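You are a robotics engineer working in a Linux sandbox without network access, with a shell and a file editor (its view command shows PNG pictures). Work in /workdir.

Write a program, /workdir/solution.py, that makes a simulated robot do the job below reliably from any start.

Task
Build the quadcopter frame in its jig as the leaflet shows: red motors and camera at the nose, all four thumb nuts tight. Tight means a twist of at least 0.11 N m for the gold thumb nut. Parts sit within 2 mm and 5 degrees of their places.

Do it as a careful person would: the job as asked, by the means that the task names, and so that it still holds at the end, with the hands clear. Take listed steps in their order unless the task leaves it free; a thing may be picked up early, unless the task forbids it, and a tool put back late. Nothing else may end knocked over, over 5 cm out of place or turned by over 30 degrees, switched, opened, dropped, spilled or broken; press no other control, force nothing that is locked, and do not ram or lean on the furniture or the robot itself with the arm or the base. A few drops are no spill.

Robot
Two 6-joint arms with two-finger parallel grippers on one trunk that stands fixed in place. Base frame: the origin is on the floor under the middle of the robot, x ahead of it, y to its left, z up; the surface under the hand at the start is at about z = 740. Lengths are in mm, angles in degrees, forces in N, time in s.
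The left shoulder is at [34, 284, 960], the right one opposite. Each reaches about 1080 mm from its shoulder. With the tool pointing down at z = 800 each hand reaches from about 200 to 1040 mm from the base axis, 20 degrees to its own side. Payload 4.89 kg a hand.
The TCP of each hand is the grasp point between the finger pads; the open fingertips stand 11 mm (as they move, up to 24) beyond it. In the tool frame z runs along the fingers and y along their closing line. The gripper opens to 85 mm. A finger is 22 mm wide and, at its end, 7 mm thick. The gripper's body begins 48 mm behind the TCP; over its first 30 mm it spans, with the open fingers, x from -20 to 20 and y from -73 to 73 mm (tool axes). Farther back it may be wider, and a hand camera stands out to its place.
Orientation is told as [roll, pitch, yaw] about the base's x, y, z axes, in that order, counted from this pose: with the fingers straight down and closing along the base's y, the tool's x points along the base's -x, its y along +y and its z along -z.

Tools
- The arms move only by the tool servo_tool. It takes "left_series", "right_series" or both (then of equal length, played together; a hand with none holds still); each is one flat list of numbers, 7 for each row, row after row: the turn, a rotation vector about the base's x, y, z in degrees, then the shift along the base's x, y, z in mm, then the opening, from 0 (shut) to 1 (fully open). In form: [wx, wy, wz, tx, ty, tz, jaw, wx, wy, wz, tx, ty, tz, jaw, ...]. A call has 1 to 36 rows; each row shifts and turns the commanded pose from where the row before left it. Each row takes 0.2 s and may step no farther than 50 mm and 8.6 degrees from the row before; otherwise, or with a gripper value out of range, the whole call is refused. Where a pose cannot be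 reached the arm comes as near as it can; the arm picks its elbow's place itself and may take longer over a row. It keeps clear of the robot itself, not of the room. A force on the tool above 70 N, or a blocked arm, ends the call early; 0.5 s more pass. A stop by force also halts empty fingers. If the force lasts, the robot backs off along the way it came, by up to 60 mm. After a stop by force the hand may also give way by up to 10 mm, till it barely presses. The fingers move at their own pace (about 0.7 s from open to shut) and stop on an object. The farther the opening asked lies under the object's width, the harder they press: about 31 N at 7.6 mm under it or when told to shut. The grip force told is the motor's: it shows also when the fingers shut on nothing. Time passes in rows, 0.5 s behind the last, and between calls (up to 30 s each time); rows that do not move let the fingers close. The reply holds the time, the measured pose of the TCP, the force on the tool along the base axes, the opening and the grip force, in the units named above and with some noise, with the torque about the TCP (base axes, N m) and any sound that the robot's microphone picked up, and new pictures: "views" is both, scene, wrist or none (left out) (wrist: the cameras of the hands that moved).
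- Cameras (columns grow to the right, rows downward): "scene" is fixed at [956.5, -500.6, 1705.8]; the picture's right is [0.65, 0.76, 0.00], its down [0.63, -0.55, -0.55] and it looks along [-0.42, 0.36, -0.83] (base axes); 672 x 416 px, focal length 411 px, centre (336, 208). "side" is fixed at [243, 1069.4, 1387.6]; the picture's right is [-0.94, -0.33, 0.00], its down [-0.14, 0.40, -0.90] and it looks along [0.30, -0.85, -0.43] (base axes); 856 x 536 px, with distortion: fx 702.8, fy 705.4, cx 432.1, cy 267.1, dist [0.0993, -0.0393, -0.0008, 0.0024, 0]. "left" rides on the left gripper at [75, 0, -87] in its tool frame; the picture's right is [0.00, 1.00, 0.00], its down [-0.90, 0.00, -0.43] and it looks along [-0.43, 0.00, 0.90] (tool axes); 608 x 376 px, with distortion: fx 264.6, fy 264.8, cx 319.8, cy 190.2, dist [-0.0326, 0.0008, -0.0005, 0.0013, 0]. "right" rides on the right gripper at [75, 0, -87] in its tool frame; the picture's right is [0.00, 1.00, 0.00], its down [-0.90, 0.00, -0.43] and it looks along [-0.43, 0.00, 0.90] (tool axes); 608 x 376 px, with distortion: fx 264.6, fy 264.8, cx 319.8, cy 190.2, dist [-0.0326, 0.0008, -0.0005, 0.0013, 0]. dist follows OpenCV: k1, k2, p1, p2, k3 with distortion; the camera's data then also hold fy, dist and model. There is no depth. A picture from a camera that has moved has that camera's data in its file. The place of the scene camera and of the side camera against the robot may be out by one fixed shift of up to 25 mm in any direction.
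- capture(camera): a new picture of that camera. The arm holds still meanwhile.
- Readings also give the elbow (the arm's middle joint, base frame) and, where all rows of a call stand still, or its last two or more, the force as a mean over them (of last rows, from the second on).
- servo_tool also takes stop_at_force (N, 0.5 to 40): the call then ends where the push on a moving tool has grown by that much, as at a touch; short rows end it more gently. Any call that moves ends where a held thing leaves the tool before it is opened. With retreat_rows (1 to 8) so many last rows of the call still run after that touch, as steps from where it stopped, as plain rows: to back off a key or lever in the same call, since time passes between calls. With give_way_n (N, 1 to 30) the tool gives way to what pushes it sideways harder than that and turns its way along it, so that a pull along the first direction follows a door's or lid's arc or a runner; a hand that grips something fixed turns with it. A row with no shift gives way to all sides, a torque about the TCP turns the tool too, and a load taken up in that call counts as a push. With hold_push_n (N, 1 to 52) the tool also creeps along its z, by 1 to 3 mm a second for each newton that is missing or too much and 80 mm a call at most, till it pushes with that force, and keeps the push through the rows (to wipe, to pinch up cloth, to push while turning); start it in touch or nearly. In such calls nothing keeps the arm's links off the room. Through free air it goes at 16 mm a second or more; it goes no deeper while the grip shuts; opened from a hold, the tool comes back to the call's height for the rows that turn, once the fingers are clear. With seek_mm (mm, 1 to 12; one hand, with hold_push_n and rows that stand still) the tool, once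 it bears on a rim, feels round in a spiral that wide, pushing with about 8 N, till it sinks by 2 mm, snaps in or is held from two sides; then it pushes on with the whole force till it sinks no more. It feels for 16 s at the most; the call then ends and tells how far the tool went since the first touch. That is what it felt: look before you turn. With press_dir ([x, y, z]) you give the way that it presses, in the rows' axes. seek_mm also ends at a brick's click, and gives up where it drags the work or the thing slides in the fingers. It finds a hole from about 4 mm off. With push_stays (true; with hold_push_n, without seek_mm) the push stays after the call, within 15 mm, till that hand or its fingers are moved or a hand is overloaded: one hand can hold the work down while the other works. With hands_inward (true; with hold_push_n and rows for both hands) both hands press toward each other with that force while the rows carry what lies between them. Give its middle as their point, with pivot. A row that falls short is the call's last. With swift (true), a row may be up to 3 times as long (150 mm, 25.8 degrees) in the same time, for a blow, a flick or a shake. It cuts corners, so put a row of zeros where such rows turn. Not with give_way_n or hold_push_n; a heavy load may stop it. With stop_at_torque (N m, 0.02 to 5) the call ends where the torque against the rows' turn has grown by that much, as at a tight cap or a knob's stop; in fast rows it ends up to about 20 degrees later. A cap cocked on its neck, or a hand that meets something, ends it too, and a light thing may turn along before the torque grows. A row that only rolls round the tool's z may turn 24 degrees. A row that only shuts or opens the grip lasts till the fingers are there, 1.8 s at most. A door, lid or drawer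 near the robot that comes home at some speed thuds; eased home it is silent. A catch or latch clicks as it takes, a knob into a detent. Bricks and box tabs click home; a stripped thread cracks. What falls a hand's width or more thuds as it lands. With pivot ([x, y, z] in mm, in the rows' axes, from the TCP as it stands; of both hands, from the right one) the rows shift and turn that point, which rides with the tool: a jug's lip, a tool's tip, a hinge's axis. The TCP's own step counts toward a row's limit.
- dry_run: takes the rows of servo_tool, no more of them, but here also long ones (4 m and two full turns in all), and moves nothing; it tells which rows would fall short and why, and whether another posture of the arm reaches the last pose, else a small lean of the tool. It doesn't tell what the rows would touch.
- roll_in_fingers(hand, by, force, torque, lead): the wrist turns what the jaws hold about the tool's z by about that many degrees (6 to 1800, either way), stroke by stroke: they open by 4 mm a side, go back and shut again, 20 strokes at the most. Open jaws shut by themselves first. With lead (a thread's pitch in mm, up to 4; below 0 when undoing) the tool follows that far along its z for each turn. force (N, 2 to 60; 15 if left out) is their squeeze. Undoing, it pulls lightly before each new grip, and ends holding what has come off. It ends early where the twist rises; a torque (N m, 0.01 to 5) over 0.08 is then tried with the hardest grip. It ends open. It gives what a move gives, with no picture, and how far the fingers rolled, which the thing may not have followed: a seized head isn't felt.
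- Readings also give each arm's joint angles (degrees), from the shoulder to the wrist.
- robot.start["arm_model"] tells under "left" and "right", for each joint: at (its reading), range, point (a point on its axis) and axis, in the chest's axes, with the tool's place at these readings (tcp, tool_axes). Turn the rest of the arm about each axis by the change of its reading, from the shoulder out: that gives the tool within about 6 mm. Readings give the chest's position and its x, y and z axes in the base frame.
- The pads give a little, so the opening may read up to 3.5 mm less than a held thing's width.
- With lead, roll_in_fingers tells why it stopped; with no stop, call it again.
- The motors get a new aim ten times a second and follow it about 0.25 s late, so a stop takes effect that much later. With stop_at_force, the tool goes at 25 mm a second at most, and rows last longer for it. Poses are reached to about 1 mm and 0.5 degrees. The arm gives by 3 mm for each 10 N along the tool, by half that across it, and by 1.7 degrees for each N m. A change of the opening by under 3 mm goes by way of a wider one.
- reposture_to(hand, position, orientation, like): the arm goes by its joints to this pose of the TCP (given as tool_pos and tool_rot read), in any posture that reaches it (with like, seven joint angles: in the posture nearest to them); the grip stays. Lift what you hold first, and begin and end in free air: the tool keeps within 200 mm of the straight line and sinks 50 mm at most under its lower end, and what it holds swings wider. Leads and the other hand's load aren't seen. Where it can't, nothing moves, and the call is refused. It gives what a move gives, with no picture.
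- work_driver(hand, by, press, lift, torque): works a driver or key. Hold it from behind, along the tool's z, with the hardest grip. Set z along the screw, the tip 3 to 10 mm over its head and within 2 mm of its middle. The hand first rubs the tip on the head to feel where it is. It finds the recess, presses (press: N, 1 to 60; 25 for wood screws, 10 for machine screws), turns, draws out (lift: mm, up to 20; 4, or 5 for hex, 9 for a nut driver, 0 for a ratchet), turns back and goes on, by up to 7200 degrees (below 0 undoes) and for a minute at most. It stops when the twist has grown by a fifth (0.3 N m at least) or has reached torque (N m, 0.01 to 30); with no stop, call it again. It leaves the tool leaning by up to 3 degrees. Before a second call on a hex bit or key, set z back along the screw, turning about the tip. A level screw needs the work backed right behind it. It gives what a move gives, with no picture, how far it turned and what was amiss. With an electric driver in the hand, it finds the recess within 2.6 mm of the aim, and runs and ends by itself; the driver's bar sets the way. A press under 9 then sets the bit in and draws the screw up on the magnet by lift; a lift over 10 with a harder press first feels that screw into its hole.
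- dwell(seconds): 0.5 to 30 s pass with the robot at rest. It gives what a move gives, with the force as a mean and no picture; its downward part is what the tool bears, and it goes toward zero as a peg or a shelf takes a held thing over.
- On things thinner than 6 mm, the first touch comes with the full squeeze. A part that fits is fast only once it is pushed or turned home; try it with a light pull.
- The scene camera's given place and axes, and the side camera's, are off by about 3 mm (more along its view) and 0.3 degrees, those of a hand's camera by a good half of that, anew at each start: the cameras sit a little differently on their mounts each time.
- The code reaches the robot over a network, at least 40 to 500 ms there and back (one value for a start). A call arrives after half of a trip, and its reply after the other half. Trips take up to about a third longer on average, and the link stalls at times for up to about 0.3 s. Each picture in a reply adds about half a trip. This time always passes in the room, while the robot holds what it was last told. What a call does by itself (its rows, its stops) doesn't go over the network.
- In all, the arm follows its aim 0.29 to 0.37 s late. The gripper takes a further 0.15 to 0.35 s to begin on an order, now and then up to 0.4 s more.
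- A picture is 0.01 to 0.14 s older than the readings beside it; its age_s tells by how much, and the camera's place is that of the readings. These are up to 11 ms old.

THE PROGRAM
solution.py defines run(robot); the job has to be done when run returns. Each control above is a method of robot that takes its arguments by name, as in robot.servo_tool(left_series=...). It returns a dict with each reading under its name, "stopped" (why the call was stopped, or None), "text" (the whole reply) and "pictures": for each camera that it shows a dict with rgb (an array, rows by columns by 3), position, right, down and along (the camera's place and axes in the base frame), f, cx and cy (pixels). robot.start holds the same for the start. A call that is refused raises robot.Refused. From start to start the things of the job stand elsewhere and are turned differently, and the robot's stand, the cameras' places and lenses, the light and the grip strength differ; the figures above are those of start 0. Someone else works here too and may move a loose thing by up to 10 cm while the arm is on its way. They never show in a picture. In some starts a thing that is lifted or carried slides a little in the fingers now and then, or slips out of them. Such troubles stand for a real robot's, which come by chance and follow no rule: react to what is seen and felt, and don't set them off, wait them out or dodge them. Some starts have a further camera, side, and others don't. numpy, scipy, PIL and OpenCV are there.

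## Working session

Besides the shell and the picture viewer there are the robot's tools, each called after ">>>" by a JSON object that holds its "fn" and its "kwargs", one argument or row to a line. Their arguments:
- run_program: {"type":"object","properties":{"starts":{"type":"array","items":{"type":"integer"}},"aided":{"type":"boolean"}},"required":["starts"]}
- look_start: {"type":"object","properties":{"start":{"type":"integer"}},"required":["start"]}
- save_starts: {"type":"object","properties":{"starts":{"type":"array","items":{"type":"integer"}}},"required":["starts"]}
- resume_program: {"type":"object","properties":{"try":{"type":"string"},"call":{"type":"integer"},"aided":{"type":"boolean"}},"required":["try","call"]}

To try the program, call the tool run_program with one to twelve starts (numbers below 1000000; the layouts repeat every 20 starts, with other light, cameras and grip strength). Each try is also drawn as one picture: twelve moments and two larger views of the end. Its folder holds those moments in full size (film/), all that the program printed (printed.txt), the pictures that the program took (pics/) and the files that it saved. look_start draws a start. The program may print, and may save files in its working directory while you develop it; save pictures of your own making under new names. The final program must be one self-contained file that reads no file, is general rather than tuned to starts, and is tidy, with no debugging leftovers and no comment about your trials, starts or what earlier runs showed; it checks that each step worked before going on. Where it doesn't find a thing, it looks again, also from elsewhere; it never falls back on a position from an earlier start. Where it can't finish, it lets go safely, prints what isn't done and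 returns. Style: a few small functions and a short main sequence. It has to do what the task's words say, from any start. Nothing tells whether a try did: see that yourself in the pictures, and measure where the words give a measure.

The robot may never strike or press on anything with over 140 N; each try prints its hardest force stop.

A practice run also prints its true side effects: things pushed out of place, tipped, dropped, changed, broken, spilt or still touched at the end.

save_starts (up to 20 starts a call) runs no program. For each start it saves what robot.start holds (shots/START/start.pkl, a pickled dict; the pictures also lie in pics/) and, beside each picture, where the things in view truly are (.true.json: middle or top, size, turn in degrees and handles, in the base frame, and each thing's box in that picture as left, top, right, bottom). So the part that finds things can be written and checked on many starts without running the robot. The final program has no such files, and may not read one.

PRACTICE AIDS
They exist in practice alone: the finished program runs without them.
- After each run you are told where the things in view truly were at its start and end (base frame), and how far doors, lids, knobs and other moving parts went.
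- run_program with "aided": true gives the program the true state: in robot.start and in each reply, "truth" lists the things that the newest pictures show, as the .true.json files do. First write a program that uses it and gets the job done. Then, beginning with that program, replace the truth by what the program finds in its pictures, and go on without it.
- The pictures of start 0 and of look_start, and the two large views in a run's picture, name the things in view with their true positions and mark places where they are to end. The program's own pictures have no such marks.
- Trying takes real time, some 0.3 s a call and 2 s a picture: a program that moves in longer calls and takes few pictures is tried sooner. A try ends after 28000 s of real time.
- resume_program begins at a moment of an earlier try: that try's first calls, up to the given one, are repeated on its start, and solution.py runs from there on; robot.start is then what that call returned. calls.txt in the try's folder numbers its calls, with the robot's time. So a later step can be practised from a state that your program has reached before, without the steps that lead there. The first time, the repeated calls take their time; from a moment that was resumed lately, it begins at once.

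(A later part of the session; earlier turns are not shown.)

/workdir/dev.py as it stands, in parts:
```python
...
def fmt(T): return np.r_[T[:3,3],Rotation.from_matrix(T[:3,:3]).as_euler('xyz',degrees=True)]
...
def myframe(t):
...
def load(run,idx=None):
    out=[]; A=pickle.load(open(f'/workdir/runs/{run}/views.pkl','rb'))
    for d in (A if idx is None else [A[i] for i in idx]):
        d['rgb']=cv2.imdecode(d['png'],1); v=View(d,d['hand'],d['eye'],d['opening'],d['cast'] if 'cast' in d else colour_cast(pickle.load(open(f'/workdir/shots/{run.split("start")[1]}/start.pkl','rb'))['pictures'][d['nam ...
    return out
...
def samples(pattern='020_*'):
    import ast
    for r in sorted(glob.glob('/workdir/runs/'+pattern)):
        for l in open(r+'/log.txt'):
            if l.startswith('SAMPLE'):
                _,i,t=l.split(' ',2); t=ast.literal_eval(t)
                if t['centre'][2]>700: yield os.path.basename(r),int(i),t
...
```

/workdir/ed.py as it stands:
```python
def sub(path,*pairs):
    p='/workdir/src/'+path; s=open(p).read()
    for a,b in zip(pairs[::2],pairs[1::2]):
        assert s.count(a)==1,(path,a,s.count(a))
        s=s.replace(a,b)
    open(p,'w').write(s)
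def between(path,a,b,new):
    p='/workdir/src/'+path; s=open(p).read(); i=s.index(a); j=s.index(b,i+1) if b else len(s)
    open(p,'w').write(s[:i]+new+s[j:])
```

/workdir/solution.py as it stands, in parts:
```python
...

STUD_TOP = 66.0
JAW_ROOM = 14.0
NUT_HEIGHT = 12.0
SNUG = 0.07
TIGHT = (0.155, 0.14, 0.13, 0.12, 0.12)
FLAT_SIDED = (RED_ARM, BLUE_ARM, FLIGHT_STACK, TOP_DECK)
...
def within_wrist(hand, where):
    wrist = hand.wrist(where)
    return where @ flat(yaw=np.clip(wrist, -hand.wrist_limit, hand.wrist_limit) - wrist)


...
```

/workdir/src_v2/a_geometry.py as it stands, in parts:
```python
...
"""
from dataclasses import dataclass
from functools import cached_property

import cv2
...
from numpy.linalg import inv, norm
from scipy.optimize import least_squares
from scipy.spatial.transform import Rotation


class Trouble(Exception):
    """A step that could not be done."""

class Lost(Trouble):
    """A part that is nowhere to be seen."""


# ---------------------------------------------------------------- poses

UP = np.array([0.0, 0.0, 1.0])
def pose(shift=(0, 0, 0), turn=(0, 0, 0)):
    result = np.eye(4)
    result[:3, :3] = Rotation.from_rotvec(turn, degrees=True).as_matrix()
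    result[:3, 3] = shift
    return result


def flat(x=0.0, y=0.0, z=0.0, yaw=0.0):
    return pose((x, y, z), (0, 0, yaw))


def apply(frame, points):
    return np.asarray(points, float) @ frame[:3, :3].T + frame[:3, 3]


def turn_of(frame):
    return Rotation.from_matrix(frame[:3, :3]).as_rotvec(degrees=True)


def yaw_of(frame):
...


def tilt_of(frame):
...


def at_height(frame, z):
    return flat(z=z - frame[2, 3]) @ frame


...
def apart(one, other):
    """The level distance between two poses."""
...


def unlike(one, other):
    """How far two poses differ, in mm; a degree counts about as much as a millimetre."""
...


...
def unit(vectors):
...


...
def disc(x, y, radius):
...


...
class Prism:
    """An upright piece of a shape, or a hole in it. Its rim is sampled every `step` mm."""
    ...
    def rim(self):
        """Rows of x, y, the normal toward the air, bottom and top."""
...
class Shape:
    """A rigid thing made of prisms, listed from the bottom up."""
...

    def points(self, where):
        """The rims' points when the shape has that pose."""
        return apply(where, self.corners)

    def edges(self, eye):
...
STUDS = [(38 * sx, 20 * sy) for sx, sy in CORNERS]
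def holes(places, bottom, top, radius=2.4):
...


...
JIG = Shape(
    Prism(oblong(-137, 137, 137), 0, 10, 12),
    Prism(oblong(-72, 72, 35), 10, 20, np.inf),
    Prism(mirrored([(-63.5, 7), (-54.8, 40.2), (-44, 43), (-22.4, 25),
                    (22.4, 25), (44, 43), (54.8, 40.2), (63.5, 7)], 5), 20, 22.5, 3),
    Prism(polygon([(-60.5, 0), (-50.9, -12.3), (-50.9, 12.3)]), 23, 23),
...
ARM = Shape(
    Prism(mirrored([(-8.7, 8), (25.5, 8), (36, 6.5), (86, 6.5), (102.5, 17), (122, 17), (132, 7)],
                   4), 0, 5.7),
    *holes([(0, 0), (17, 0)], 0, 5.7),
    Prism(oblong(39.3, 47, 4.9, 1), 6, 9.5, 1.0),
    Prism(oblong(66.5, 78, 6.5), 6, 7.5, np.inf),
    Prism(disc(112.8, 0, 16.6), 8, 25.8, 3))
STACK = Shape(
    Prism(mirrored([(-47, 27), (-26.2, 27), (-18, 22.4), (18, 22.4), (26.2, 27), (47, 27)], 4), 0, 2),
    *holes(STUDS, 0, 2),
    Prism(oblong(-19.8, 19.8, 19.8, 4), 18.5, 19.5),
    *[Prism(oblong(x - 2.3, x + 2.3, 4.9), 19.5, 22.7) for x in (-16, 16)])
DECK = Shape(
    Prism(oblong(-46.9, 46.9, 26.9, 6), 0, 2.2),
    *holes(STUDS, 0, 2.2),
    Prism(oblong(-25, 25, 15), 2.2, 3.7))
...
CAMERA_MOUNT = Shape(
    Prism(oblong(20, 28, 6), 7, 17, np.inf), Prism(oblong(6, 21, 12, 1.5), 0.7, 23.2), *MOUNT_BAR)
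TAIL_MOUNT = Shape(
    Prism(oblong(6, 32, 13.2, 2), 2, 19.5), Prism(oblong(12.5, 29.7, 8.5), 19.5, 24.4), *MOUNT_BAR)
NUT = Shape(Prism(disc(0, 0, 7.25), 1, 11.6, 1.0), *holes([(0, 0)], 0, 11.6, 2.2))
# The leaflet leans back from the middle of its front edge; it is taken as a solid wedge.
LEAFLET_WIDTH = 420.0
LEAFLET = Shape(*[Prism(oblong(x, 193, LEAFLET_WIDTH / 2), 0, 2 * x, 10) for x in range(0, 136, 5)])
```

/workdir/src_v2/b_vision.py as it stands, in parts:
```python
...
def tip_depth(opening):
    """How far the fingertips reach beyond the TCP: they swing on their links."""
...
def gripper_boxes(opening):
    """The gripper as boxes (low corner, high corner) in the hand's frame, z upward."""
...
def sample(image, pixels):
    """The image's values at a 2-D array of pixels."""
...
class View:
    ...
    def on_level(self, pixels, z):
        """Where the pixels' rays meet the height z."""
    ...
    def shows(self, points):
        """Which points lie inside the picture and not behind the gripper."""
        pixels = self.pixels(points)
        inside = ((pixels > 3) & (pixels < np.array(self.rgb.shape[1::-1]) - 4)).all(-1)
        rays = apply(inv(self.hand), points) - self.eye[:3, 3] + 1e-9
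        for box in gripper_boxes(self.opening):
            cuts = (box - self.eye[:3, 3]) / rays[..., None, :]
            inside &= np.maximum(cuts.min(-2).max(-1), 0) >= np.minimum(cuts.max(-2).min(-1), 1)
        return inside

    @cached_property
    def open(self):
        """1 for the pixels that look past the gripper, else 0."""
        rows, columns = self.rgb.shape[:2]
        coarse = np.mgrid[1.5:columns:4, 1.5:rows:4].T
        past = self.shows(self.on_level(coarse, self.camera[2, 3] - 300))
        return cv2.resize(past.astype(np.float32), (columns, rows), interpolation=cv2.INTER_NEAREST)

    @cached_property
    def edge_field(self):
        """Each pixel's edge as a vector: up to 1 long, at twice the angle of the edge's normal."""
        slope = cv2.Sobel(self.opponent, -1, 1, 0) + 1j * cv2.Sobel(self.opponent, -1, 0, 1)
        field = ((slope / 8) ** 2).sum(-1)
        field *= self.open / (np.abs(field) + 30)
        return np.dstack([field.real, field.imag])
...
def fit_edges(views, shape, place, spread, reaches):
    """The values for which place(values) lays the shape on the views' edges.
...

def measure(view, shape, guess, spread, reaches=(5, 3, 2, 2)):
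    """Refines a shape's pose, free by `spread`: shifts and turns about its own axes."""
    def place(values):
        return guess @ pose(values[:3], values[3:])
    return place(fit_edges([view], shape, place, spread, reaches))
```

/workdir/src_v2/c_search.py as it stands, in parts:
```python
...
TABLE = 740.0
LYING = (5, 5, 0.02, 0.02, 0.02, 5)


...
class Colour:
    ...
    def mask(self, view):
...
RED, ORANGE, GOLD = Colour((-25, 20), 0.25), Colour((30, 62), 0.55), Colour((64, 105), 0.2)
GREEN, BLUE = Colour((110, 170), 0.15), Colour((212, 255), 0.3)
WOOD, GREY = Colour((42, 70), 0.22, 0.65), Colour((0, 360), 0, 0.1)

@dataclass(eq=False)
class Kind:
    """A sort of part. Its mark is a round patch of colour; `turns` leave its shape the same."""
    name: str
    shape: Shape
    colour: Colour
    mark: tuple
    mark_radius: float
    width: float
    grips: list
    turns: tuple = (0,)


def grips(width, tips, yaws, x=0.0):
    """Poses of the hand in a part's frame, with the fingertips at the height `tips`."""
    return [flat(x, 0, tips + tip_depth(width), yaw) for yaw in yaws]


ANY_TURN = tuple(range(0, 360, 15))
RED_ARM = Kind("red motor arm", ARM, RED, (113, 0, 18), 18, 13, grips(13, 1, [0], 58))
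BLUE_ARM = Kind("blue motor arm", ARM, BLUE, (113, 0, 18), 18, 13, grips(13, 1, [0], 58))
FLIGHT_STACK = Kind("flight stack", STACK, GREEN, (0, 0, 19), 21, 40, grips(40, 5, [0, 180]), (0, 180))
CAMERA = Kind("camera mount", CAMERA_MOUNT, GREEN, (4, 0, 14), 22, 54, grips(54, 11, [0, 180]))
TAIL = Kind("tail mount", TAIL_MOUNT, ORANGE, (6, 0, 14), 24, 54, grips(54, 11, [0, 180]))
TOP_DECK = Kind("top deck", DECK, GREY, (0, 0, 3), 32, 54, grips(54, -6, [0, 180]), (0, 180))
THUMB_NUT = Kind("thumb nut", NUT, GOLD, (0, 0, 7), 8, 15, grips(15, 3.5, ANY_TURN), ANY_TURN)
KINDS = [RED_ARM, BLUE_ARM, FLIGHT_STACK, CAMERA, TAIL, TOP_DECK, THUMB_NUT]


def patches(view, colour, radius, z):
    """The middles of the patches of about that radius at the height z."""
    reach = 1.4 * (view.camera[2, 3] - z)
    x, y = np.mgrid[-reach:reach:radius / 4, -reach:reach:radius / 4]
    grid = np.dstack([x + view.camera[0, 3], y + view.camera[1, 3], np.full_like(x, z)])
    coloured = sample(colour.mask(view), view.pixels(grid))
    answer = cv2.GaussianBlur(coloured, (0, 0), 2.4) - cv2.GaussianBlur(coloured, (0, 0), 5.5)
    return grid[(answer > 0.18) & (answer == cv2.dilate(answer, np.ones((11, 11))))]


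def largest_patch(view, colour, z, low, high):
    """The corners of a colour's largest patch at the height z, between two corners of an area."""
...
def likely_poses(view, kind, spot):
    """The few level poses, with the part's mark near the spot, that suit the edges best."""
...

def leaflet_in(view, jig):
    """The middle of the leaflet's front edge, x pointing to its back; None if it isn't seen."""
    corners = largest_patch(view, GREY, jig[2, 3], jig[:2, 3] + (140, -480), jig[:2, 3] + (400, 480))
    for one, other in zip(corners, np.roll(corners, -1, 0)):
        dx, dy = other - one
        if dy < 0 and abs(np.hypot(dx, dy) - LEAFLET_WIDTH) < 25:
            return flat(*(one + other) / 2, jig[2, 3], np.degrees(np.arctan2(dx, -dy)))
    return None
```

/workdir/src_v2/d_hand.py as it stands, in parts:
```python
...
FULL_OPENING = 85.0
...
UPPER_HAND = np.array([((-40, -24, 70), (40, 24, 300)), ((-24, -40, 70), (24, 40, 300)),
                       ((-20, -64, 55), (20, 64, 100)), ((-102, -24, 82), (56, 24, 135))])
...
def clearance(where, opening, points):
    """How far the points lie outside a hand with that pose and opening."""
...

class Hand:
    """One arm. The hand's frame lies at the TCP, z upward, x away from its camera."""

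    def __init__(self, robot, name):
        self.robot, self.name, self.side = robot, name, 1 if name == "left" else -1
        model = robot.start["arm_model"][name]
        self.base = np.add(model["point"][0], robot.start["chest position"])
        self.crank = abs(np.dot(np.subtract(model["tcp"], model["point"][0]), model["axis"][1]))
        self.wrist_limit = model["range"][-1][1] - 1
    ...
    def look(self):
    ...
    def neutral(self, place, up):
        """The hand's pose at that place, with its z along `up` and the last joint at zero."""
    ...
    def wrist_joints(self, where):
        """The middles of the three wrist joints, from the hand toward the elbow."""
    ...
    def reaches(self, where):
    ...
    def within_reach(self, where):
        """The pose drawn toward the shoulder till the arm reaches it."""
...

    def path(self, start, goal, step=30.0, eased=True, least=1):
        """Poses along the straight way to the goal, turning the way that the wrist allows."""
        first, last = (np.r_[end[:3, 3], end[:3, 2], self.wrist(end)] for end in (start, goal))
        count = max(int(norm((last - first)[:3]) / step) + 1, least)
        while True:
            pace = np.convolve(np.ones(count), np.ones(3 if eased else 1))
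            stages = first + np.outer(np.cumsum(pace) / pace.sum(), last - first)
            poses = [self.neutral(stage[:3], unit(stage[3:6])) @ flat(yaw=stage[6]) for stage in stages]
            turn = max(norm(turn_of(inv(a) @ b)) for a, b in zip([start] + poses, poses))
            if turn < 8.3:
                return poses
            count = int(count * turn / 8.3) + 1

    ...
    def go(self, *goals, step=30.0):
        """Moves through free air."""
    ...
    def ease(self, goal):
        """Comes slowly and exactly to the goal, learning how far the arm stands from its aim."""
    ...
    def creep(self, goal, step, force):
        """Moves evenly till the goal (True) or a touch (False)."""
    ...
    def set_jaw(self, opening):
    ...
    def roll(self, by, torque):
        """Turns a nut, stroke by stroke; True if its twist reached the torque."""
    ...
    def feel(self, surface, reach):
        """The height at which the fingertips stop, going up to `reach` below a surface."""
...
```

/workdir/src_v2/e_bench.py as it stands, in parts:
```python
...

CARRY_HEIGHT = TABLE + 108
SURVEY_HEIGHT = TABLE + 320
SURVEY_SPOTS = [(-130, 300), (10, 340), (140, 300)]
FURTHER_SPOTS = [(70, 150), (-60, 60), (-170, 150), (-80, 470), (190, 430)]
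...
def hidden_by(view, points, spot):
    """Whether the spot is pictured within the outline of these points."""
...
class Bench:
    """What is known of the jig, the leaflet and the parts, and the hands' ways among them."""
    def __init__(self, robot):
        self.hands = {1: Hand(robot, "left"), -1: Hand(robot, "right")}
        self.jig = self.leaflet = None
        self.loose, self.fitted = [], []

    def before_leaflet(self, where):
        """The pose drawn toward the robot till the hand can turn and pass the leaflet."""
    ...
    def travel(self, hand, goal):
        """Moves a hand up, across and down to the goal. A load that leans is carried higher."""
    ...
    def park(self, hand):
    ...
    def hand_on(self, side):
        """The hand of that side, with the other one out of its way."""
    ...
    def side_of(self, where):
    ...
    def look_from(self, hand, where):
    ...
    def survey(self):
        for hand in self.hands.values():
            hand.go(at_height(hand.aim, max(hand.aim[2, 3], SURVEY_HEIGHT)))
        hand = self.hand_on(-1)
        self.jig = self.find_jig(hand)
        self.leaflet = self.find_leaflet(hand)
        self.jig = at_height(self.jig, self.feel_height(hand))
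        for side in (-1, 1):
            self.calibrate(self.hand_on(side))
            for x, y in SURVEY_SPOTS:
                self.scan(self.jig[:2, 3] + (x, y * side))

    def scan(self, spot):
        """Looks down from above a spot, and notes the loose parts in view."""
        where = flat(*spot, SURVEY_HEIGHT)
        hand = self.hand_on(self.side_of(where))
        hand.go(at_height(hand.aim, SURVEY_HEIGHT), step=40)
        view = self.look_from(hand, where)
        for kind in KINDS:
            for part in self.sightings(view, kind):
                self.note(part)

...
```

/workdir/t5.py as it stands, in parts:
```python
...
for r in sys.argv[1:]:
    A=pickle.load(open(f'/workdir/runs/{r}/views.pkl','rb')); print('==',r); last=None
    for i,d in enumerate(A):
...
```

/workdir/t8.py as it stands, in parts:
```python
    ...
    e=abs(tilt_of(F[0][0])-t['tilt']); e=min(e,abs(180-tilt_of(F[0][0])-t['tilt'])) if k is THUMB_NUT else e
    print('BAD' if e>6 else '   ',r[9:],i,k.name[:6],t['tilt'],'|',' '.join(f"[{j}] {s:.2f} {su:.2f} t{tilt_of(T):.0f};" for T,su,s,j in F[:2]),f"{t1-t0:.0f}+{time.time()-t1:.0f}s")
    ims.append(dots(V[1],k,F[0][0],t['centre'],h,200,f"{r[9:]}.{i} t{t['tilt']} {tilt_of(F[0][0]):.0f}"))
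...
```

```bash
cd /workdir && cat > e1.py <<'E'
from ed import *
sub('a_geometry.py',
'''from scipy.optimize import least_squares
''','''from scipy.optimize import least_squares
from scipy.spatial import KDTree
''',
'''class Lost(Trouble):
    """A part that is nowhere to be seen."""


''','',
'''    def points(self, where):
        """The rims' points when the shape has that pose."""
        return apply(where, self.corners)
''','''    @cached_property
    def skin(self):
        """Points on the rims and, every 4 mm, on the top faces."""
        tops = self.tops[::4 * self.CELLS_PER_MM, ::4 * self.CELLS_PER_MM].T
        faces = np.c_[self.origin + 4 * np.argwhere(tops >= 0), tops[tops >= 0]]
        return np.vstack([self.corners, faces])
''',
'''    Prism(disc(112.8, 0, 16.6), 8, 25.8, 3))''','''    Prism(disc(112.8, 0, 16.6), 8, 25.8, 3),
    Prism(disc(112.8, 0, 2.8), 25.8, 41, np.inf))''',
'''# The leaflet leans''','''NUT_MOUTH = Shape(*holes([(0, 0)], 11.6, 11.6, 2.3))
# The leaflet leans''')

between('b_vision.py','def measure(',None,'''def measure(views, shape, guess, spread, pivot=(0, 0, 0)):
    """A shape's pose and its support. `spread` frees shifts, and turns about a point of it."""
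    middle = pose(apply(guess, pivot))

    def place(values):
        return middle @ pose(values[:3], values[3:]) @ inv(middle) @ guess

    where = place(fit_edges(views, shape, place, spread, (5, 4, 3, 2, 2)))
    return where, np.mean([view.support(shape, where) for view in views])
''')

sub('c_search.py','''LYING = (5, 5, 0.02, 0.02, 0.02, 5)
''','''LEVEL, ANY_WAY = (5, 5, 0.02, 0.02, 0.02, 5), (5, 5, 5, 10, 10, 10)
''')
between('c_search.py','@dataclass(eq=False)\nclass Kind','def patches','''@dataclass(eq=False)
class Grip:
    """The hand's pose in a part's frame, the width gripped, and how far the pads overlap it."""
    where: np.ndarray
    width: float
    overlap: float = 8.0


def from_above(width, tips, yaws, x=0.0):
    """Upright grips with the fingertips at the height `tips`."""
    return [Grip(flat(x, 0, tips + tip_depth(width), yaw), width) for yaw in yaws]


def from_all_round(width, middle, yaws):
    """Grips at any lean that close on a point, with the pads' middles or their corners."""
    for yaw, lean in product(yaws, range(-180, 180, 15)):
        for aside, depth in product((-6, 0, 6), (1, 4, 8)):
            where = flat(*middle, yaw) @ leaning(lean) @ pose((aside, 0, tip_depth(width) - depth))
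            yield Grip(where, width, min(depth, 11 - abs(aside)))


@dataclass(eq=False)
class Kind:
    """A sort of part. Its mark is a round patch of colour; `turns` leave its shape the same.

    It is fitted with one of its `grips`, and set upright with one of its `pinches`.
    """
    name: str
    shape: Shape
    colour: Colour
    mark: tuple
    mark_radius: float
    grips: list
    pinches: list
    turns: tuple = (0,)


ACROSS, ALONG, ANY_TURN = (0, 180), (90, 270), tuple(range(0, 360, 15))
ARM_PLUG = (43, 0, 9)
BAR_PINCHES = [(54, (0, 0, 13), ACROSS), (16, (0, 21, 13), ALONG), (16, (0, -21, 13), ALONG)]
RED_ARM = Kind("red motor arm", ARM, RED, (113, 0, 18), 18, from_above(13, 1, [0], 58),
               [(13, (64, 0, 3), ACROSS), (33, (113, 0, 18), ANY_TURN[::2])])
BLUE_ARM = replace(RED_ARM, name="blue motor arm", colour=BLUE)
FLIGHT_STACK = Kind("flight stack", STACK, GREEN, (0, 0, 19), 21, from_above(40, 5, ACROSS),
                    [(40, (0, 0, 14), ACROSS + ALONG), (54, (37, 0, 1), ACROSS),
                     (54, (-37, 0, 1), ACROSS)], ACROSS)
CAMERA = Kind("camera mount", CAMERA_MOUNT, GREEN, (4, 0, 14), 22, from_above(54, 11, ACROSS),
              [(36, (10, 0, 12), ALONG), *BAR_PINCHES])
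TAIL = Kind("tail mount", TAIL_MOUNT, ORANGE, (6, 0, 14), 24, from_above(54, 11, ACROSS),
            [(40, (12, 0, 11), ALONG), *BAR_PINCHES])
TOP_DECK = Kind("top deck", DECK, GREY, (0, 0, 3), 32,
                from_above(54, -6, ACROSS) + from_above(54, 0.3, ACROSS),
                [(54, (x, 0, 1), ACROSS) for x in (-25, 0, 25)], ACROSS)
THUMB_NUT = Kind("thumb nut", NUT, GOLD, (0, 0, 7), 8, from_above(15, 3.5, ANY_TURN),
                 [(15, (0, 0, 6.5), ANY_TURN)], ANY_TURN)
KINDS = [RED_ARM, BLUE_ARM, FLIGHT_STACK, CAMERA, TAIL, TOP_DECK, THUMB_NUT]


''')
between('c_search.py','@dataclass(eq=False)\nclass Part','def leaflet_in','''def likeness(views, kind, count=80):
    """A rating of turns and places of a part's mark, by the colours and edges under its rims."""
    chosen = np.random.default_rng(0).choice(len(kind.shape.corners), count, replace=False)
    points = kind.shape.corners[chosen] - kind.mark
    along = np.tile(kind.shape.rims[:, [3, 2, 4]] * (-1, 1, 0), (2, 1))[chosen]
    maps = []
    for view in views:
        light = view.opponent[..., 0] / np.median(view.opponent[view.open > 0, 0])
        carbon = np.clip(2.4 - 3 * light, 0, 1) * view.open * (kind.shape in (ARM, STACK, DECK))
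        layers = np.dstack([np.maximum(carbon, kind.colour.mask(view)), view.edge_field])
        maps.append(cv2.GaussianBlur(layers, (0, 0), 0.7) + cv2.GaussianBlur(layers, (0, 0), 3))

    def rate(turns, places):
        placed = np.vstack([points, points + along]) @ turns.transpose(0, 2, 1) + places[:, None]
        rating = 0.05 * np.minimum(placed[..., 2].min(1) + 1 - TABLE, 0)
        for view, layers in zip(views, maps):
            pixels, ahead = np.split(view.pixels(placed), 2, axis=1)
            found, direction = sample(layers, pixels), unit(ahead - pixels) @ (1, -1j)
            edges = -(found[..., 1:] @ (1, 1j) * direction ** 2).real
            rating += (found[..., 0] + 2 * edges).mean(1) / len(views)
        return rating

    return rate


def tumbled_poses(views, kind, spot, count=300):
    """Some likely poses of a part that lies any way up, with its mark near the spot."""
    random, rate = np.random.default_rng(0), likeness(views, kind)
    turns = Rotation.random(20 * count, random).as_matrix()
    places = spot + random.normal(0, kind.mark_radius / 6, (len(turns), 3))
    best = np.argsort(-rate(turns, places))[:count]
    turns, places = turns[best], places[best]
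    ratings = rate(turns, places)
    levers = norm(np.abs(kind.shape.corners - kind.mark).max(0) * (1 - np.eye(3)), axis=1)
    for step in np.geomspace(0.3, 0.04, 80) * kind.mark_radius:
        nudges = Rotation.from_rotvec(random.normal(0, step, (count, 3)) / levers).as_matrix()
        moved = places + random.normal(0, step, (count, 3)) * (0.5, 0.5, 1)
        tried = rate(turns @ nudges, moved)
        won = tried > ratings
        turns[won], places[won], ratings[won] = (turns @ nudges)[won], moved[won], tried[won]
    found = []
    for best in np.argsort(-ratings):
        where = pose(places[best], turn_of(turns[best])) @ inv(pose(kind.mark))
        if len(found) < 6 and all(unlike(other @ flat(yaw=turn), where) > 20
                                  for other in found for turn in kind.turns):
            found.append(where)
    return found


@dataclass(eq=False)
class Part:
    """A part as it was seen: its pose, and the share of its outline that the edges bore out."""
    kind: Kind
    where: np.ndarray
    support: float = 1.0

    def points(self):
        return apply(self.where, self.kind.shape.skin)

    def mark(self):
        return apply(self.where, self.kind.mark)


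def best_fit(views, kind, guesses, spread=LEVEL):
    """The part as measured from the guess that turns out best."""
    best = Part(kind, np.eye(4), -1.0)
    if kind is THUMB_NUT:
        spread = (*spread[:5], 0.01)
    for guess in guesses:
        part = Part(kind, *measure(views, kind.shape, guess, spread))
        if part.support > best.support + 0.02:
            best = part
        if part.support > 0.88:
            break
    return best


def stray_part(views, kind, ray, last):
    """A part that lies any way up with its mark on a ray. In doubt it lies as it was last."""
    agreement = sum(sample(kind.colour.mask(view), view.pixels(ray[None]))[0] for view in views)
    spot = np.average(ray, axis=0, weights=agreement ** 6 + 1e-6)
    turns = [turn_of(last)]
    if kind is THUMB_NUT:
        turns = [(0, 0, 0)] + [90 * flat(yaw=yaw)[:3, 0] for yaw in range(0, 360, 30)]
    guesses = [pose(spot, turn) @ inv(pose(kind.mark)) for turn in turns]
    if kind is not THUMB_NUT:
        guesses += tumbled_poses(views, kind, spot)
    fits = [Part(kind, *measure(views, kind.shape, guess, ANY_WAY, kind.mark)) for guess in guesses]
    part = max(fits, key=lambda fit: fit.support + 0.03 * fit.where[:3, 2] @ last[:3, 2])
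    if kind is THUMB_NUT and tilt_of(part.where) < 45:
        # A nut that is upside down shows its collar, which stands above the knurled rim.
        rise = fit_edges(views, NUT_MOUTH, lambda z: part.where @ flat(z=z[0]), [3], (3, 2, 2))
        if rise[0] > 0.5:
            part.where = part.where @ pose((0, 0, 13), (180, 0, 0))
    return part


def jig_in(view, board):
    """The jig's pose, given its board's corners; None unless its edges and red arrow are there."""
    (x, y), _, yaw = cv2.minAreaRect(board)
    for quarter in range(0, 360, 90):
        guess = flat(x, y, TABLE, yaw + quarter)
        where, support = measure([view], JIG, guess, (9, 9, 5, 0.3, 0.3, 5))
        arrow = sample(RED.mask(view), view.pixels(apply(where, [[(-54, -3, 23), (-54, 3, 23)]])))
        if support > 0.65 and arrow.max() > 0.5:
            return flat(*where[:3, 3], yaw_of(where))
    return None


''')
sub('a_geometry.py','from dataclasses import dataclass\nfrom functools import cached_property\n','from dataclasses import dataclass, replace\nfrom functools import cached_property\nfrom itertools import product\n',
'''def apply(frame''','''def leaning(angle):
    return pose(turn=(0, angle, 0))


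def apply(frame''')

sub('d_hand.py','''class Hand:''','''def lowest_point(where, opening):
    """The height of the lowest corner of a hand with that pose and opening."""
    boxes = np.vstack([gripper_boxes(opening), UPPER_HAND])
    return where[2, 3] + (boxes * where[2, :3]).min(1).sum(1).min()


class Hand:''',
'''    def path(self, start''','''    def within_wrist(self, where):
        """The pose turned back into the last joint's range."""
        wrist = self.wrist(where)
        return where @ flat(yaw=np.clip(wrist, -self.wrist_limit, self.wrist_limit) - wrist)

    def path(self, start''')

between('e_bench.py','    def scan(self',None,'''    def look_down(self, spot):
        """A view from high above a spot."""
        where = flat(*spot, SURVEY_HEIGHT)
        hand = self.hand_on(self.side_of(where))
        hand.go(at_height(hand.aim, SURVEY_HEIGHT), step=40)
        return self.look_from(hand, where)

    def look_around(self, spot):
        """Close views of a spot from four sides."""
        hand, views = self.hand_on(self.side_of(pose(spot))), []
        for yaw in (-135, -45, 45, 135):
            where = hand.neutral(np.r_[spot[:2], CARRY_HEIGHT], UP) @ flat(yaw=yaw) @ flat(-25)
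            where = hand.within_reach(where)
            if clearance(where, FULL_OPENING, self.obstacles()) < 15:
                where = self.before_leaflet(where)
            views.append(self.look_from(hand, where))
        return views

    def ground_at(self, point):
        """The height of the mat or of the jig's board."""
        on_board = np.abs(apply(inv(self.jig), point)[:2]).max() < 137
        return self.jig[2, 3] + 10 * on_board

    def levels(self, kind, point):
        """The heights at which a part can lie there. The deck may lie on its rest."""
        return self.ground_at(point) + np.array([14, 0] if kind is TOP_DECK else [0])

    def patches_in(self, view, kind):
        """The patches on the bench that could be the mark of a part of this kind."""
        for spot in patches(view, kind.colour, kind.mark_radius, TABLE + kind.mark[2]):
            x, y = spot[:2] - self.jig[:2, 3]
            on_leaflet = hidden_by(view, apply(self.leaflet, LEAFLET.corners), spot)
            if -260 < x < 430 and abs(y) < 620 and not on_leaflet:
                yield spot

    def sightings(self, view, kind):
        """The parts of a kind that a view shows lying upright."""
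        for spot in self.patches_in(view, kind):
            marks = [view.on_level(view.pixels(spot), level + kind.mark[2])
                     for level in self.levels(kind, spot)]
            part = max((best_fit([view], kind, likely_poses(view, kind, mark)) for mark in marks),
                       key=lambda fit: fit.support)
            if part.support > 0.65 and view.shows(part.points()).mean() > 0.85:
                yield part

    def note(self, part):
        """Lists a part, unless a better sighting is listed in the same place."""
        def rank(one):
            return one.kind is not THUMB_NUT, one.support

        def covers(one, other):
            return norm((one.points() - other.mark())[:, :2], axis=1).min() < 9

        rivals = [other for other in self.loose if covers(other, part) or covers(part, other)]
        if all(rank(part) > rank(other) for other in rivals):
            self.loose = [other for other in self.loose if other not in rivals] + [part]

    def take(self, kind, seat):
        """Takes a part of this kind off the list, best from the side of its seat."""
        side = self.side_of(self.jig @ seat)
        parts = [part for part in self.loose if part.kind is kind]
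        if parts:
            part = max(parts, key=lambda one: one.support + 0.2 * (self.side_of(one.where) == side))
            self.loose.remove(part)
        else:
            part = self.search(kind, self.jig @ flat(y=300 * side))
        if kind is TOP_DECK:
            self.fixtures.append(part.points() - 10 * UP)
        return part

    def is_listed(self, view, kind, spot):
        """Whether a patch belongs to a listed part. The arms' plugs are yellow like the nuts."""
        parts = self.loose + self.fitted
        marks = [part.mark() for part in parts if part.kind.colour is kind.colour]
        if kind is THUMB_NUT:
            marks += [apply(part.where, ARM_PLUG) for part in parts if part.kind.shape is ARM]
        return any(norm(view.on_level(view.pixels(spot), mark[2]) - mark) < kind.mark_radius
                   for mark in marks)

    def search(self, kind, last):
        """Finds a part that isn't listed, however it lies, beginning where it was last."""
        def distance(spot):
            return norm(spot[:2] - apply(last, kind.mark)[:2])

        lookouts = [self.jig[:2, 3] + (x, y * side)
                    for side in self.hands for x, y in SURVEY_SPOTS + FURTHER_SPOTS]
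        for lookout in [last[:2, 3] - (40, 0)] + sorted(lookouts, key=distance):
            view = self.look_down(lookout)
            for spot in sorted(self.patches_in(view, kind), key=distance):
                if not self.is_listed(view, kind, spot):
                    ray = view.on_level(view.pixels(spot), TABLE + np.arange(0, 90, 2)[:, None])
                    part = stray_part(self.look_around(spot), kind, ray, last)
                    log("STRAY", kind.name, spot, fmt(part.where), round(part.support, 2))
                    if part.support > 0.68:
                        return self.settled(part)
        raise Trouble(f"no loose {kind.name} was found")

    def settled(self, part):
        """The part laid exactly level where it was measured as nearly so."""
        middle = part.points().mean(0)
        for level in self.levels(part.kind, part.mark()):
            where = flat(*part.where[:2, 3], level, yaw_of(part.where))
            if tilt_of(part.where) < 4 and norm(Part(part.kind, where).points().mean(0) - middle) < 2:
                part.where = where
        return part

    def obstacles(self):
        """Points on the jig, the leaflet, the deck's rest and the listed parts."""
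        return np.vstack(self.fixtures + [part.points() for part in self.loose + self.fitted])

    def room(self, hand, where, width):
        """How far a hand that grips there keeps from other things; -1 if it can't go there."""
        points, joints = self.obstacles(), hand.wrist_joints(where)
        possible = (hand.reaches(where) and hand.reaches(where @ flat(z=APPROACH))
                    and lowest_point(where, width) > self.ground_at(where[:3, 3]) - 0.6
                    and min(*joints[:, 1] * hand.side, where[1, 3] * hand.side) > -260
                    and norm(points[:, None] - joints, axis=2).min() > 90)
        return clearance(where, width + JAW_ROOM, points) if possible else -1
''')
sub('e_bench.py','''                self.scan(self.jig[:2, 3] + (x, y * side))
''','''                view = self.look_down(self.jig[:2, 3] + (x, y * side))
                for kind in KINDS:
                    for part in self.sightings(view, kind):
                        self.note(part)
        studs = [(x, y, z) for x, y in STUDS for z in range(24, int(STUD_TOP) + 1, 6)]
        self.fixtures = [apply(self.jig, [*JIG.skin, *studs]), apply(self.leaflet, LEAFLET.skin)]
''','self.loose, self.fitted = [], []','self.fixtures, self.loose, self.fitted = [], [], []',
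'CARRY_HEIGHT = TABLE + 108\n','STUD_TOP = 66.0\nJAW_ROOM = 11.0\nAPPROACH = 55.0\nCARRY_HEIGHT = TABLE + 108\n')
E
python3 e1.py && cat > src/f_work.py <<'E'


# ---------------------------------------------------------------- picking up and setting down

FLAT_SIDED = (RED_ARM, BLUE_ARM, FLIGHT_STACK, TOP_DECK)
FREE_SPOTS = list(product((-60, 0, 60, 120), (220, 280, 340, 400)))


def seat_for(hand, kind, seat, held):
    """The hand's pose that puts a held part in its seat, with the wrist turned least."""
    poses = [hand.jig @ seat @ flat(yaw=turn) @ inv(held) for turn in kind.turns]
    return min(poses, key=lambda where: abs(hand.wrist(where)))


def resting(load, width):
    """The hand's pose over the ground when it sets a load down as nearly upright as it can."""
    angle = np.degrees(np.arctan2(-load.where[0, 2], load.where[2, 2]))
    lean = leaning(np.clip(angle, -35, 60))
    return at_height(lean, -min(apply(lean, load.points())[:, 2].min(), lowest_point(lean, width)))


def fitting_grip(bench, part, seat):
    """The hand and grip that best take a part straight to its seat; None if there are none."""
    def merit(hand, grip):
        here, there = part.where @ grip.where, seat_for(hand, part.kind, seat, inv(grip.where))
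        wrists = abs(hand.wrist(here)), abs(hand.wrist(there))
        room = bench.room(hand, hand.within_wrist(here), grip.width)
        if (room < 0.3 or wrists[1] > hand.wrist_limit - 3
                or not hand.reaches(at_height(there, CARRY_HEIGHT))):
            return -np.inf
        return (min(room, 8) + 0.3 * min(room, 25) - 0.02 * wrists[0] - 0.01 * wrists[1]
                - 4 * (wrists[0] > hand.wrist_limit) - 3 * grip.where[2, 3]
                + 30 * (hand.side == bench.side_of(here)))

    best = max(product(bench.hands.values(), part.kind.grips), key=lambda pair: merit(*pair))
    return best if tilt_of(part.where) < 0.1 and merit(*best) > -np.inf else None


def righting_grip(bench, part):
    """The hand and grip that best set a part upright on a free spot."""
    def cost(grip):
        there = resting(Part(part.kind, inv(grip.where)), grip.width)
        left = Part(part.kind, there @ inv(grip.where))
        lever = norm(apply(inv(grip.where), part.kind.mark)[:2])
        return (0.3 * tilt_of(left.where) + left.points()[:, 2].min() + 0.1 * lever
                + (tilt_of(part.where @ grip.where) / 20) ** 2 + (tilt_of(there) / 30) ** 2
                + 16 / grip.overlap)

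    side = bench.side_of(part.where @ pose(part.kind.mark))
    grips = [grip for pinch in part.kind.pinches for grip in from_all_round(*pinch)
             if tilt_of(part.where @ grip.where) < 62]
    for grip, hand in product(sorted(grips, key=cost), (bench.hands[side], bench.hands[-side])):
        if (clearance(grip.where, grip.width + 3, part.kind.shape.skin) > 0
                and bench.room(hand, hand.within_wrist(part.where @ grip.where), grip.width) > 0.3):
            return hand, grip
    raise Trouble(f"the {part.kind.name} lies where no hand can grip it")


def look_again(hand, part, within):
    """The part measured anew from close by."""
    shifts = (0, -8, 8, -16, 16, -24, 24) if part.kind.shape is ARM else (0, -4, 4)
    seen = best_fit([hand.look()], part.kind, [part.where @ flat(x) for x in shifts])
    log("SEEN", fmt(inv(part.where) @ seen.where), round(seen.support, 2))
    if seen.support < 0.55 or apart(seen.where, part.where) > within:
        raise Trouble(f"the {part.kind.name} is not where it was seen")
    return seen


def reach_for(bench, hand, part, grip):
    """Brings the open fingers round a part, looking at it on the way. Returns it as seen."""
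    def short_of_it(distance):
        return hand.within_wrist(part.where @ grip.where) @ flat(z=distance)

    bench.hand_on(hand.side).jaw = grip.width + JAW_ROOM
    bench.travel(hand, short_of_it(APPROACH))
    part = look_again(hand, part, 10)
    hand.go(short_of_it(36), step=6)
    hand.ease(short_of_it(26))
    if not hand.creep(short_of_it(5), 3, 5):
        raise Trouble(f"the fingers met something beside the {part.kind.name}")
    if grip in part.kind.grips:
        part = look_again(hand, part, 4)
    hand.creep(short_of_it(0), 1, 4)
    return part


def pick(bench, hand, part, grip):
    log("GRIP", part.kind.name, hand.name, fmt(part.where), fmt(grip.where), grip.width, "lean", round(tilt_of(part.where @ grip.where)), "room", round(bench.room(hand, part.where @ grip.where, grip.width), 1))
    part = reach_for(bench, hand, part, grip)
    hand.set_jaw(0)
    held = inv(hand.pose) @ part.where
    if grip in part.kind.grips:
        if part.kind in FLAT_SIDED:
            held = flat(yaw=-yaw_of(held @ grip.where)) @ held
        held[1, 3] = 0
    hand.load = Part(part.kind, held)
    hand.go(flat(z=15) @ hand.aim, step=5)
    if abs(hand.opening - grip.width) > 4:
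        raise Trouble(f"the {part.kind.name} was not gripped as meant")


def let_go(hand):
    hand.set_jaw(max(hand.jaw, min(hand.opening + 10, FULL_OPENING)))
    hand.load = None
    hand.go(hand.aim @ flat(z=12), step=4)
    hand.go(hand.aim @ flat(z=45))


def free_hand(bench, hand):
    """Lets go; what the hand still holds is first lowered onto a free spot of the mat."""
    if hand.load and hand.opening > 5:
        rest, points = resting(hand.load, hand.opening), hand.load.points()[::7]
        taken = KDTree(bench.obstacles()[:, :2])

        def merit(where):
            space = taken.query(apply(where, points)[:, :2])[0].min()
            return (min(space, 45) + 5 * min(bench.room(hand, where, hand.opening), 20)
                    - 0.03 * norm(where[:2, 3]) - 0.1 * max(abs(hand.wrist(where)) - 120, 0))

        goal = max((flat(*bench.jig[:3, 3] + (x, y * hand.side, 0), yaw) @ rest
                    for x, y in FREE_SPOTS for yaw in range(0, 360, 45)), key=merit)
        goal = hand.within_wrist(goal)
        log("SET DOWN", fmt(goal), "part tilt", round(tilt_of(goal @ hand.load.where)))
        bench.travel(hand, flat(z=50) @ goal)
        if hand.creep(flat(z=8) @ goal, 4, 3):
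            hand.creep(flat(z=-3) @ goal, 1, 3)
    let_go(hand)


# ---------------------------------------------------------------- building

NUT_HEIGHT = 12.0
SNUG = 0.07
TIGHT = (0.15, 0.135, 0.125, 0.12, 0.115)
PROBES = [(0, 0)] + [(radius * np.cos(angle), radius * np.sin(angle))
                     for radius in (1.3, 2.5) for angle in np.radians((0, 180, 60, 240, 120, 300))]


def check_load(hand):
    """Measures how the part lies in the fingers."""
    kind, view = hand.load.kind, hand.look()
    spread = (3, 3, 0.02, 0.02, 0.02, 0.05 if kind in FLAT_SIDED else 2)
    seen = best_fit([view], kind, [view.hand @ hand.load.where], spread)
    log("HELD", fmt(inv(view.hand) @ seen.where @ inv(hand.load.where)), round(seen.support, 2))
    if seen.support < 0.4:
        raise Trouble(f"the {kind.name} has slid in the fingers")
    hand.load = Part(kind, inv(view.hand) @ seen.where)


def push_for(kind):
    """The most force for a held part. An arm is held far from its hole and would tip."""
    return 3.5 if kind.shape is ARM else 8


def enter(hand, above):
    """Feels the held part onto the studs' tips; `above` is the hand's pose as it reaches them."""
    depth = 1.1 if hand.load.kind is THUMB_NUT else 3
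    for probe in PROBES[:1] + PROBES:
        aim = flat(*probe) @ above
        hand.ease(flat(z=2) @ aim)
        hand.creep(flat(z=-4.5) @ aim, 0.6, push_for(hand.load.kind))
        log("ENTER", np.array(probe), (hand.pose - above)[:3, 3], hand.force)
        if hand.pose[2, 3] < above[2, 3] - depth:
            return
        hand.go(at_height(hand.aim, above[2, 3] + 3), step=2)
    raise Trouble(f"the {hand.load.kind.name} did not go onto the studs")


def slide_home(hand, goal):
    """Slides the held part down the studs, and feels around where it catches on a pin."""
    for probe in PROBES:
        aim = flat(*0.6 * np.array(probe)) @ goal
        if any(probe):
            hand.ease(at_height(aim, hand.aim[2, 3] - 1))
        if hand.aim[2, 3] > goal[2, 3] + 9:
            hand.creep(flat(z=8) @ aim, 2, push_for(hand.load.kind))
        if hand.aim[2, 3] < goal[2, 3] + 9:
            hand.creep(flat(z=-2) @ aim, 0.8, push_for(hand.load.kind))
        log("HOME", np.array(probe), (hand.pose - goal)[:3, 3], hand.force)
        if hand.pose[2, 3] < goal[2, 3] + 1.3:
            return
        hand.go(flat(z=3) @ hand.aim, step=1.5)
    hand.go(at_height(goal, hand.aim[2, 3]), flat(z=50) @ goal, step=3)
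    raise Trouble(f"the {hand.load.kind.name} did not slide down to its seat")


def screw_on(hand, goal):
    """Turns the held nut snug and feels that it is down on the deck; else takes it off again."""
    top = (goal @ hand.load.where)[2, 3] + NUT_HEIGHT
    load, hand.load = hand.load, None
    for _ in range(6):
        hand.roll(720, SNUG)
        if hand.stopped or hand.pose[2, 3] < goal[2, 3]:
            break
    hand.go(flat(z=20) @ hand.aim, step=4)
    hand.set_jaw(4)
    gap = hand.feel(at_height(hand.aim, top), 4) - top
    log("NUT TOP", gap)
    hand.go(flat(z=5) @ hand.aim, step=4)
    if gap > 1.5:
        hand.set_jaw(THUMB_NUT.grips[0].width + JAW_ROOM)
        hand.creep(at_height(hand.aim, goal[2, 3] + gap), 1, 4)
        for _ in range(4):
            hand.roll(-720, TIGHT[0])
            if hand.opening < THUMB_NUT.grips[0].width + 2:
                hand.load, hand.jaw = load, 0
                break
    if abs(gap) > 1.5:
        raise Trouble("a thumb nut did not go down to the deck")


def in_seat(views, kind, where):
    """The part as the views show it in its seat; None if it isn't there."""
    part = best_fit(views, kind, [where])
    log("PLACED", kind.name, len(views), fmt(inv(where) @ part.where), round(part.support, 2))
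    turned = abs(yaw_of(inv(where) @ part.where))
    return part if part.support > 0.5 and apart(part.where, where) < 2 and turned < 5 else None


def install(bench, hand, seat):
    """Puts the held part over its studs and down in its seat, and checks that it stays there."""
    kind, rise = hand.load.kind, flat(z=STUD_TOP - seat[2, 3])
    check_load(hand)
    bench.travel(hand, flat(z=12) @ rise @ seat_for(hand, kind, seat, hand.load.where))
    check_load(hand)
    goal = seat_for(hand, kind, seat, hand.load.where)
    enter(hand, rise @ goal)
    if kind is THUMB_NUT:
        screw_on(hand, goal)
    else:
        slide_home(hand, flat(*(hand.aim - goal)[:2, 3]) @ goal)
        let_go(hand)
        where = hand.jig @ seat
        if not (in_seat([hand.look()], kind, where)
                or in_seat(bench.look_around(apply(where, kind.mark)), kind, where)):
            raise Trouble(f"the {kind.name} is not in its seat")
    bench.fitted.append(Part(kind, hand.jig @ seat))


def fit(bench, kind, seat):
    """Fits a part. One that lies badly, slides or falls is set on the mat and taken anew."""
    part = bench.take(kind, seat)
    for _ in range(10):
        hand, grip = fitting_grip(bench, part, seat) or righting_grip(bench, part)
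        try:
            pick(bench, hand, part, grip)
            if grip in kind.grips:
                return install(bench, hand, seat)
        except Trouble as trouble:
            print(f"Trying again: {trouble}.")
            log("TROUBLE", trouble)
        free_hand(bench, hand)
        part = bench.search(kind, hand.pose @ flat(z=-57) @ inv(grip.where))
    raise Trouble(f"the {kind.name} could not be fitted")


def tighten(bench, kind, seat):
    """Turns a nut till it bears the twist; where the fingers slip first, a lesser one will do."""
    hand = bench.hands[bench.side_of(bench.jig @ seat)]
    where = hand.neutral((hand.jig @ seat)[:3, 3], UP) @ flat(yaw=90)
    reach_for(bench, hand, Part(kind, where), kind.grips[0])
    tight = any(hand.roll(120, torque) for torque in TIGHT)
    let_go(hand)
    if not tight:
        raise Trouble("a thumb nut did not get tight")


def straighten(bench, kind, seat):
    """Checks a fitted part; if it has turned within its play, the fingers press it straight."""
    hand = bench.hand_on(bench.side_of(bench.jig @ seat))
    where, grip = hand.jig @ seat, kind.grips[0]
    goal = seat_for(hand, kind, seat, inv(grip.where))
    for _ in range(3):
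        hand.jaw = grip.width + JAW_ROOM
        bench.travel(hand, flat(z=APPROACH) @ goal)
        part = look_again(hand, Part(kind, where), 5)
        if unlike(part.where @ grip.where, where @ grip.where) < 1.2:
            return
        hand.ease(flat(z=40) @ goal)
        if hand.creep(goal, 3, 4):
            hand.set_jaw(grip.width - 3)
        let_go(hand)
    raise Trouble(f"the {kind.name} could not be straightened")


ARMS = [(RED_ARM, flat(-38, 20, 23, 130)), (BLUE_ARM, flat(38, 20, 23, 50)),
        (RED_ARM, flat(-38, -20, 23, -130)), (BLUE_ARM, flat(38, -20, 23, -50))]
BODY = [(FLIGHT_STACK, flat(0, 0, 29)), (CAMERA, flat(-38, 0, 31, 180)), (TAIL, flat(38, 0, 31)),
        (TOP_DECK, flat(0, 0, 57.5))]
NUTS = [(THUMB_NUT, flat(x, y, 60)) for y in (-20, 20) for x in (38, -38)]
STEPS = ([(fit, *place) for place in ARMS + BODY + NUTS]
         + [(tighten, *place) for place in NUTS[::-1]]
         + [(straighten, *place) for place in BODY[-1:] + ARMS[::-1]])


def withdraw(bench, hand):
    """Frees a hand and takes it clear of the work."""
    try:
        if hand.load:
            free_hand(bench, hand)
        bench.park(hand)
    except (Trouble, hand.robot.Refused) as trouble:
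        hand.set_jaw(FULL_OPENING)
        print(f"The {hand.name} hand is not parked: {trouble}.")


def run(robot):
    bench, steps = Bench(robot), list(STEPS)
    try:
        bench.survey()
        log("LOOSE", len(bench.loose), [f"{part.kind.name[:4]} {part.support:.2f}" for part in bench.loose])
        while steps:
            work, kind, seat = steps[0]
            work(bench, kind, seat)
            steps.pop(0)
        print("The frame is built and its four thumb nuts are tight.")
    except (Trouble, robot.Refused) as trouble:
        print(f"Stopped: {trouble}.")
        log("STOPPED", trouble)
        print("Not done:", ", ".join(f"{work.__name__} {kind.name}" for work, kind, _ in steps))
    for hand in sorted(bench.hands.values(), key=lambda one: one.aim[2, 3]):
        withdraw(bench, hand)
E
cat > t13.py <<'E'
from dev import *
import time,sys
def kind_of(n): return [k for k in KINDS if k.name.split()[-2] in n and k.name.split()[0] in n][0]
def log(*a): pass
import dev; dev.log=log
for r,i,t in sorted(samples(),key=lambda s:s[2]['name'].split()[-1]):
    if len(sys.argv)>1 and not any(a in t['name'] for a in sys.argv[1:]): continue
    S,*V=load(r,range(i,i+5)); k=kind_of(t['name']); c=np.array(t['centre'])
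    P=patches(S,k.colour,k.mark_radius,TABLE+k.mark[2])
    if not len(P): print('NOPATCH',r,i,t['name']); continue
    d=norm(P[:,:2]-c[:2],axis=1); j=abs(d-(50 if k.shape is ARM else 0)).argmin(); spot=P[j]
    ray=S.on_level(S.pixels(spot),TABLE+np.arange(0,90,2)[:,None])
    t0=time.time(); p=stray_part(V,k,ray,np.eye(4)); t1=time.time()
    class R: start=pickle.load(open(f'shots/{r.split("start")[1]}/start.pkl','rb'))
    b=Bench(R); tr={x['name']:x for d_ in pickle.load(open(f'runs/{r}/views.pkl','rb'))[:i+1] for x in d_['truth']}
    b.jig=myframe(tr['bottom plate'])[0]; b.jig=flat(*b.jig[:2,3],740); b.fixtures=[apply(b.jig,JIG.skin)]
    for h in b.hands.values(): h.jig=b.jig
    p=b.settled(p); seat=[s for w,kk,s in STEPS if kk is k][0]
    try:
        h,g=fitting_grip(b,p,seat) or righting_grip(b,p)
        there=resting(Part(k,inv(g.where)),g.width); left=Part(k,there@inv(g.where))
        gs='FIT' if g in k.grips else f"w{g.width} ov{g.overlap} lean {tilt_of(p.where@g.where):.0f}->{tilt_of(there):.0f} left {tilt_of(left.where):.0f} fall {left.points()[:,2].min():.1f}"
    except Trouble as e: gs=str(e)
    print('BAD' if abs(tilt_of(p.where)-t['tilt'])>6 else '   ',r[9:],i,k.name[:6],t['tilt'],f"n{len(P)} d{d[j]:.0f} t{tilt_of(p.where):.0f} s{p.support:.2f} low{p.points()[:,2].min()-740:.0f}",gs,f"{t1-t0:.0f}+{time.time()-t1:.0f}s")
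E
python3 t13.py
```

```text
    0 29 blue m 96 n2 d46 t96 s0.82 low-0 w33 ov4 lean 37->60 left 0 fall 0.0 3+0s
    0 37 red mo 93 n3 d50 t93 s0.83 low-1 w33 ov4 lean 33->60 left 0 fall 0.0 3+0s
    2 29 blue m 9 n1 d52 t9 s0.87 low6 w33 ov8 lean 9->0 left 0 fall 0.0 3+0s
    2 37 red mo 92 n3 d48 t92 s0.81 low-0 w33 ov4 lean 62->30 left 0 fall 0.0 3+0s
    6 29 blue m 0 n1 d570 t0 s0.00 low26 FIT 2+0s
    6 37 red mo 8 n3 d48 t7 s0.90 low6 w33 ov8 lean 7->0 left 0 fall 0.0 3+0s
    0 71 top de 17 n8 d7 t17 s0.92 low0 the top deck lies where no hand can grip it 3+1s
    1 68 top de 0 n2 d3 t0 s0.94 low0 FIT 3+0s
    2 71 top de 8 n12 d18 t8 s0.92 low21 w54 ov4 lean 8->0 left 0 fall 3.5 2+0s
    6 74 top de 0 n6 d5 t0 s0.96 low0 FIT 3+0s
    0 55 camera 0 n3 d7 t0 s0.91 low10 FIT 2+0s
    0 63 tail m 163 n1 d2 t163 s0.89 low1 w54 ov5 lean 35->60 left 75 fall 0.0 3+0s
    1 52 camera 0 n2 d8 t0 s0.95 low10 FIT 2+0s
    1 60 tail m 0 n1 d10 t0 s0.94 low0 FIT 2+0s
    2 55 camera 90 n4 d11 t90 s0.73 low9 w16 ov8 lean 46->60 left 0 fall 1.6 2+0s
    2 63 tail m 0 n1 d10 t0 s0.90 low0 FIT 2+0s
    6 58 camera 38 n2 d10 t38 s0.90 low10 w54 ov8 lean 8->30 left 0 fall 0.4 2+0s
    6 66 tail m 175 n1 d4 t175 s0.89 low0 w54 ov8 lean 40->60 left 75 fall 0.0 3+0s
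    0 79 thumb  0 n7 d5 t0 s0.98 low10 FIT 2+0s
    0 87 thumb  90 n13 d1 t88 s0.87 low0 w15 ov4 lean 6->60 left 30 fall -0.0 1+0s
    0 95 thumb  180 n8 d0 t179 s1.00 low1 w15 ov4 lean 1->35 left 145 fall 0.0 1+1s
    0 103 thumb  180 n11 d6 t179 s0.96 low10 w15 ov4 lean 1->35 left 145 fall 0.0 1+1s
    1 76 thumb  90 n5 d1 t88 s0.85 low-0 w15 ov4 lean 7->60 left 30 fall 0.0 1+0s
    1 84 thumb  90 n6 d3 t89 s0.82 low10 w15 ov4 lean 5->60 left 30 fall -0.0 1+0s
    1 92 thumb  90 n10 d1 t92 s0.87 low-0 w15 ov4 lean 6->60 left 30 fall 0.0 1+0s
    1 100 thumb  0 n8 d1 t0 s1.00 low0 FIT 2+0s
    2 79 thumb  180 n21 d1 t179 s0.98 low0 w15 ov4 lean 1->35 left 145 fall 0.0 1+1s
    2 87 thumb  0 n7 d6 t0 s0.97 low10 FIT 1+0s
    2 95 thumb  90 n9 d3 t89 s0.86 low-0 w15 ov4 lean 7->60 left 30 fall -0.0 1+0s
    2 103 thumb  90 n8 d2 t92 s0.75 low2 w15 ov4 lean 7->60 left 30 fall 0.0 1+0s
    6 82 thumb  162 n7 d0 t164 s0.90 low0 w15 ov4 lean 8->60 left 105 fall -0.0 1+1s
    6 90 thumb  90 n17 d4 t92 s0.75 low9 w15 ov4 lean 5->60 left 30 fall 9.5 1+1s
    6 98 thumb  0 n11 d1 t0 s1.00 low0 FIT 2+0s
    6 106 thumb  0 n13 d3 t0 s1.00 low0 FIT 2+0s
    0 47 flight 13 n2 d6 t13 s0.85 low-0 w40 ov8 lean 2->15 left 0 fall 0.0 3+0s
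    1 44 flight 0 n2 d3 t0 s0.82 low0 FIT 3+0s
    2 47 flight 0 n4 d2 t0 s0.90 low0 FIT 3+0s
    6 50 flight 0 n4 d6 t0 s0.84 low10 FIT 3+0s
```

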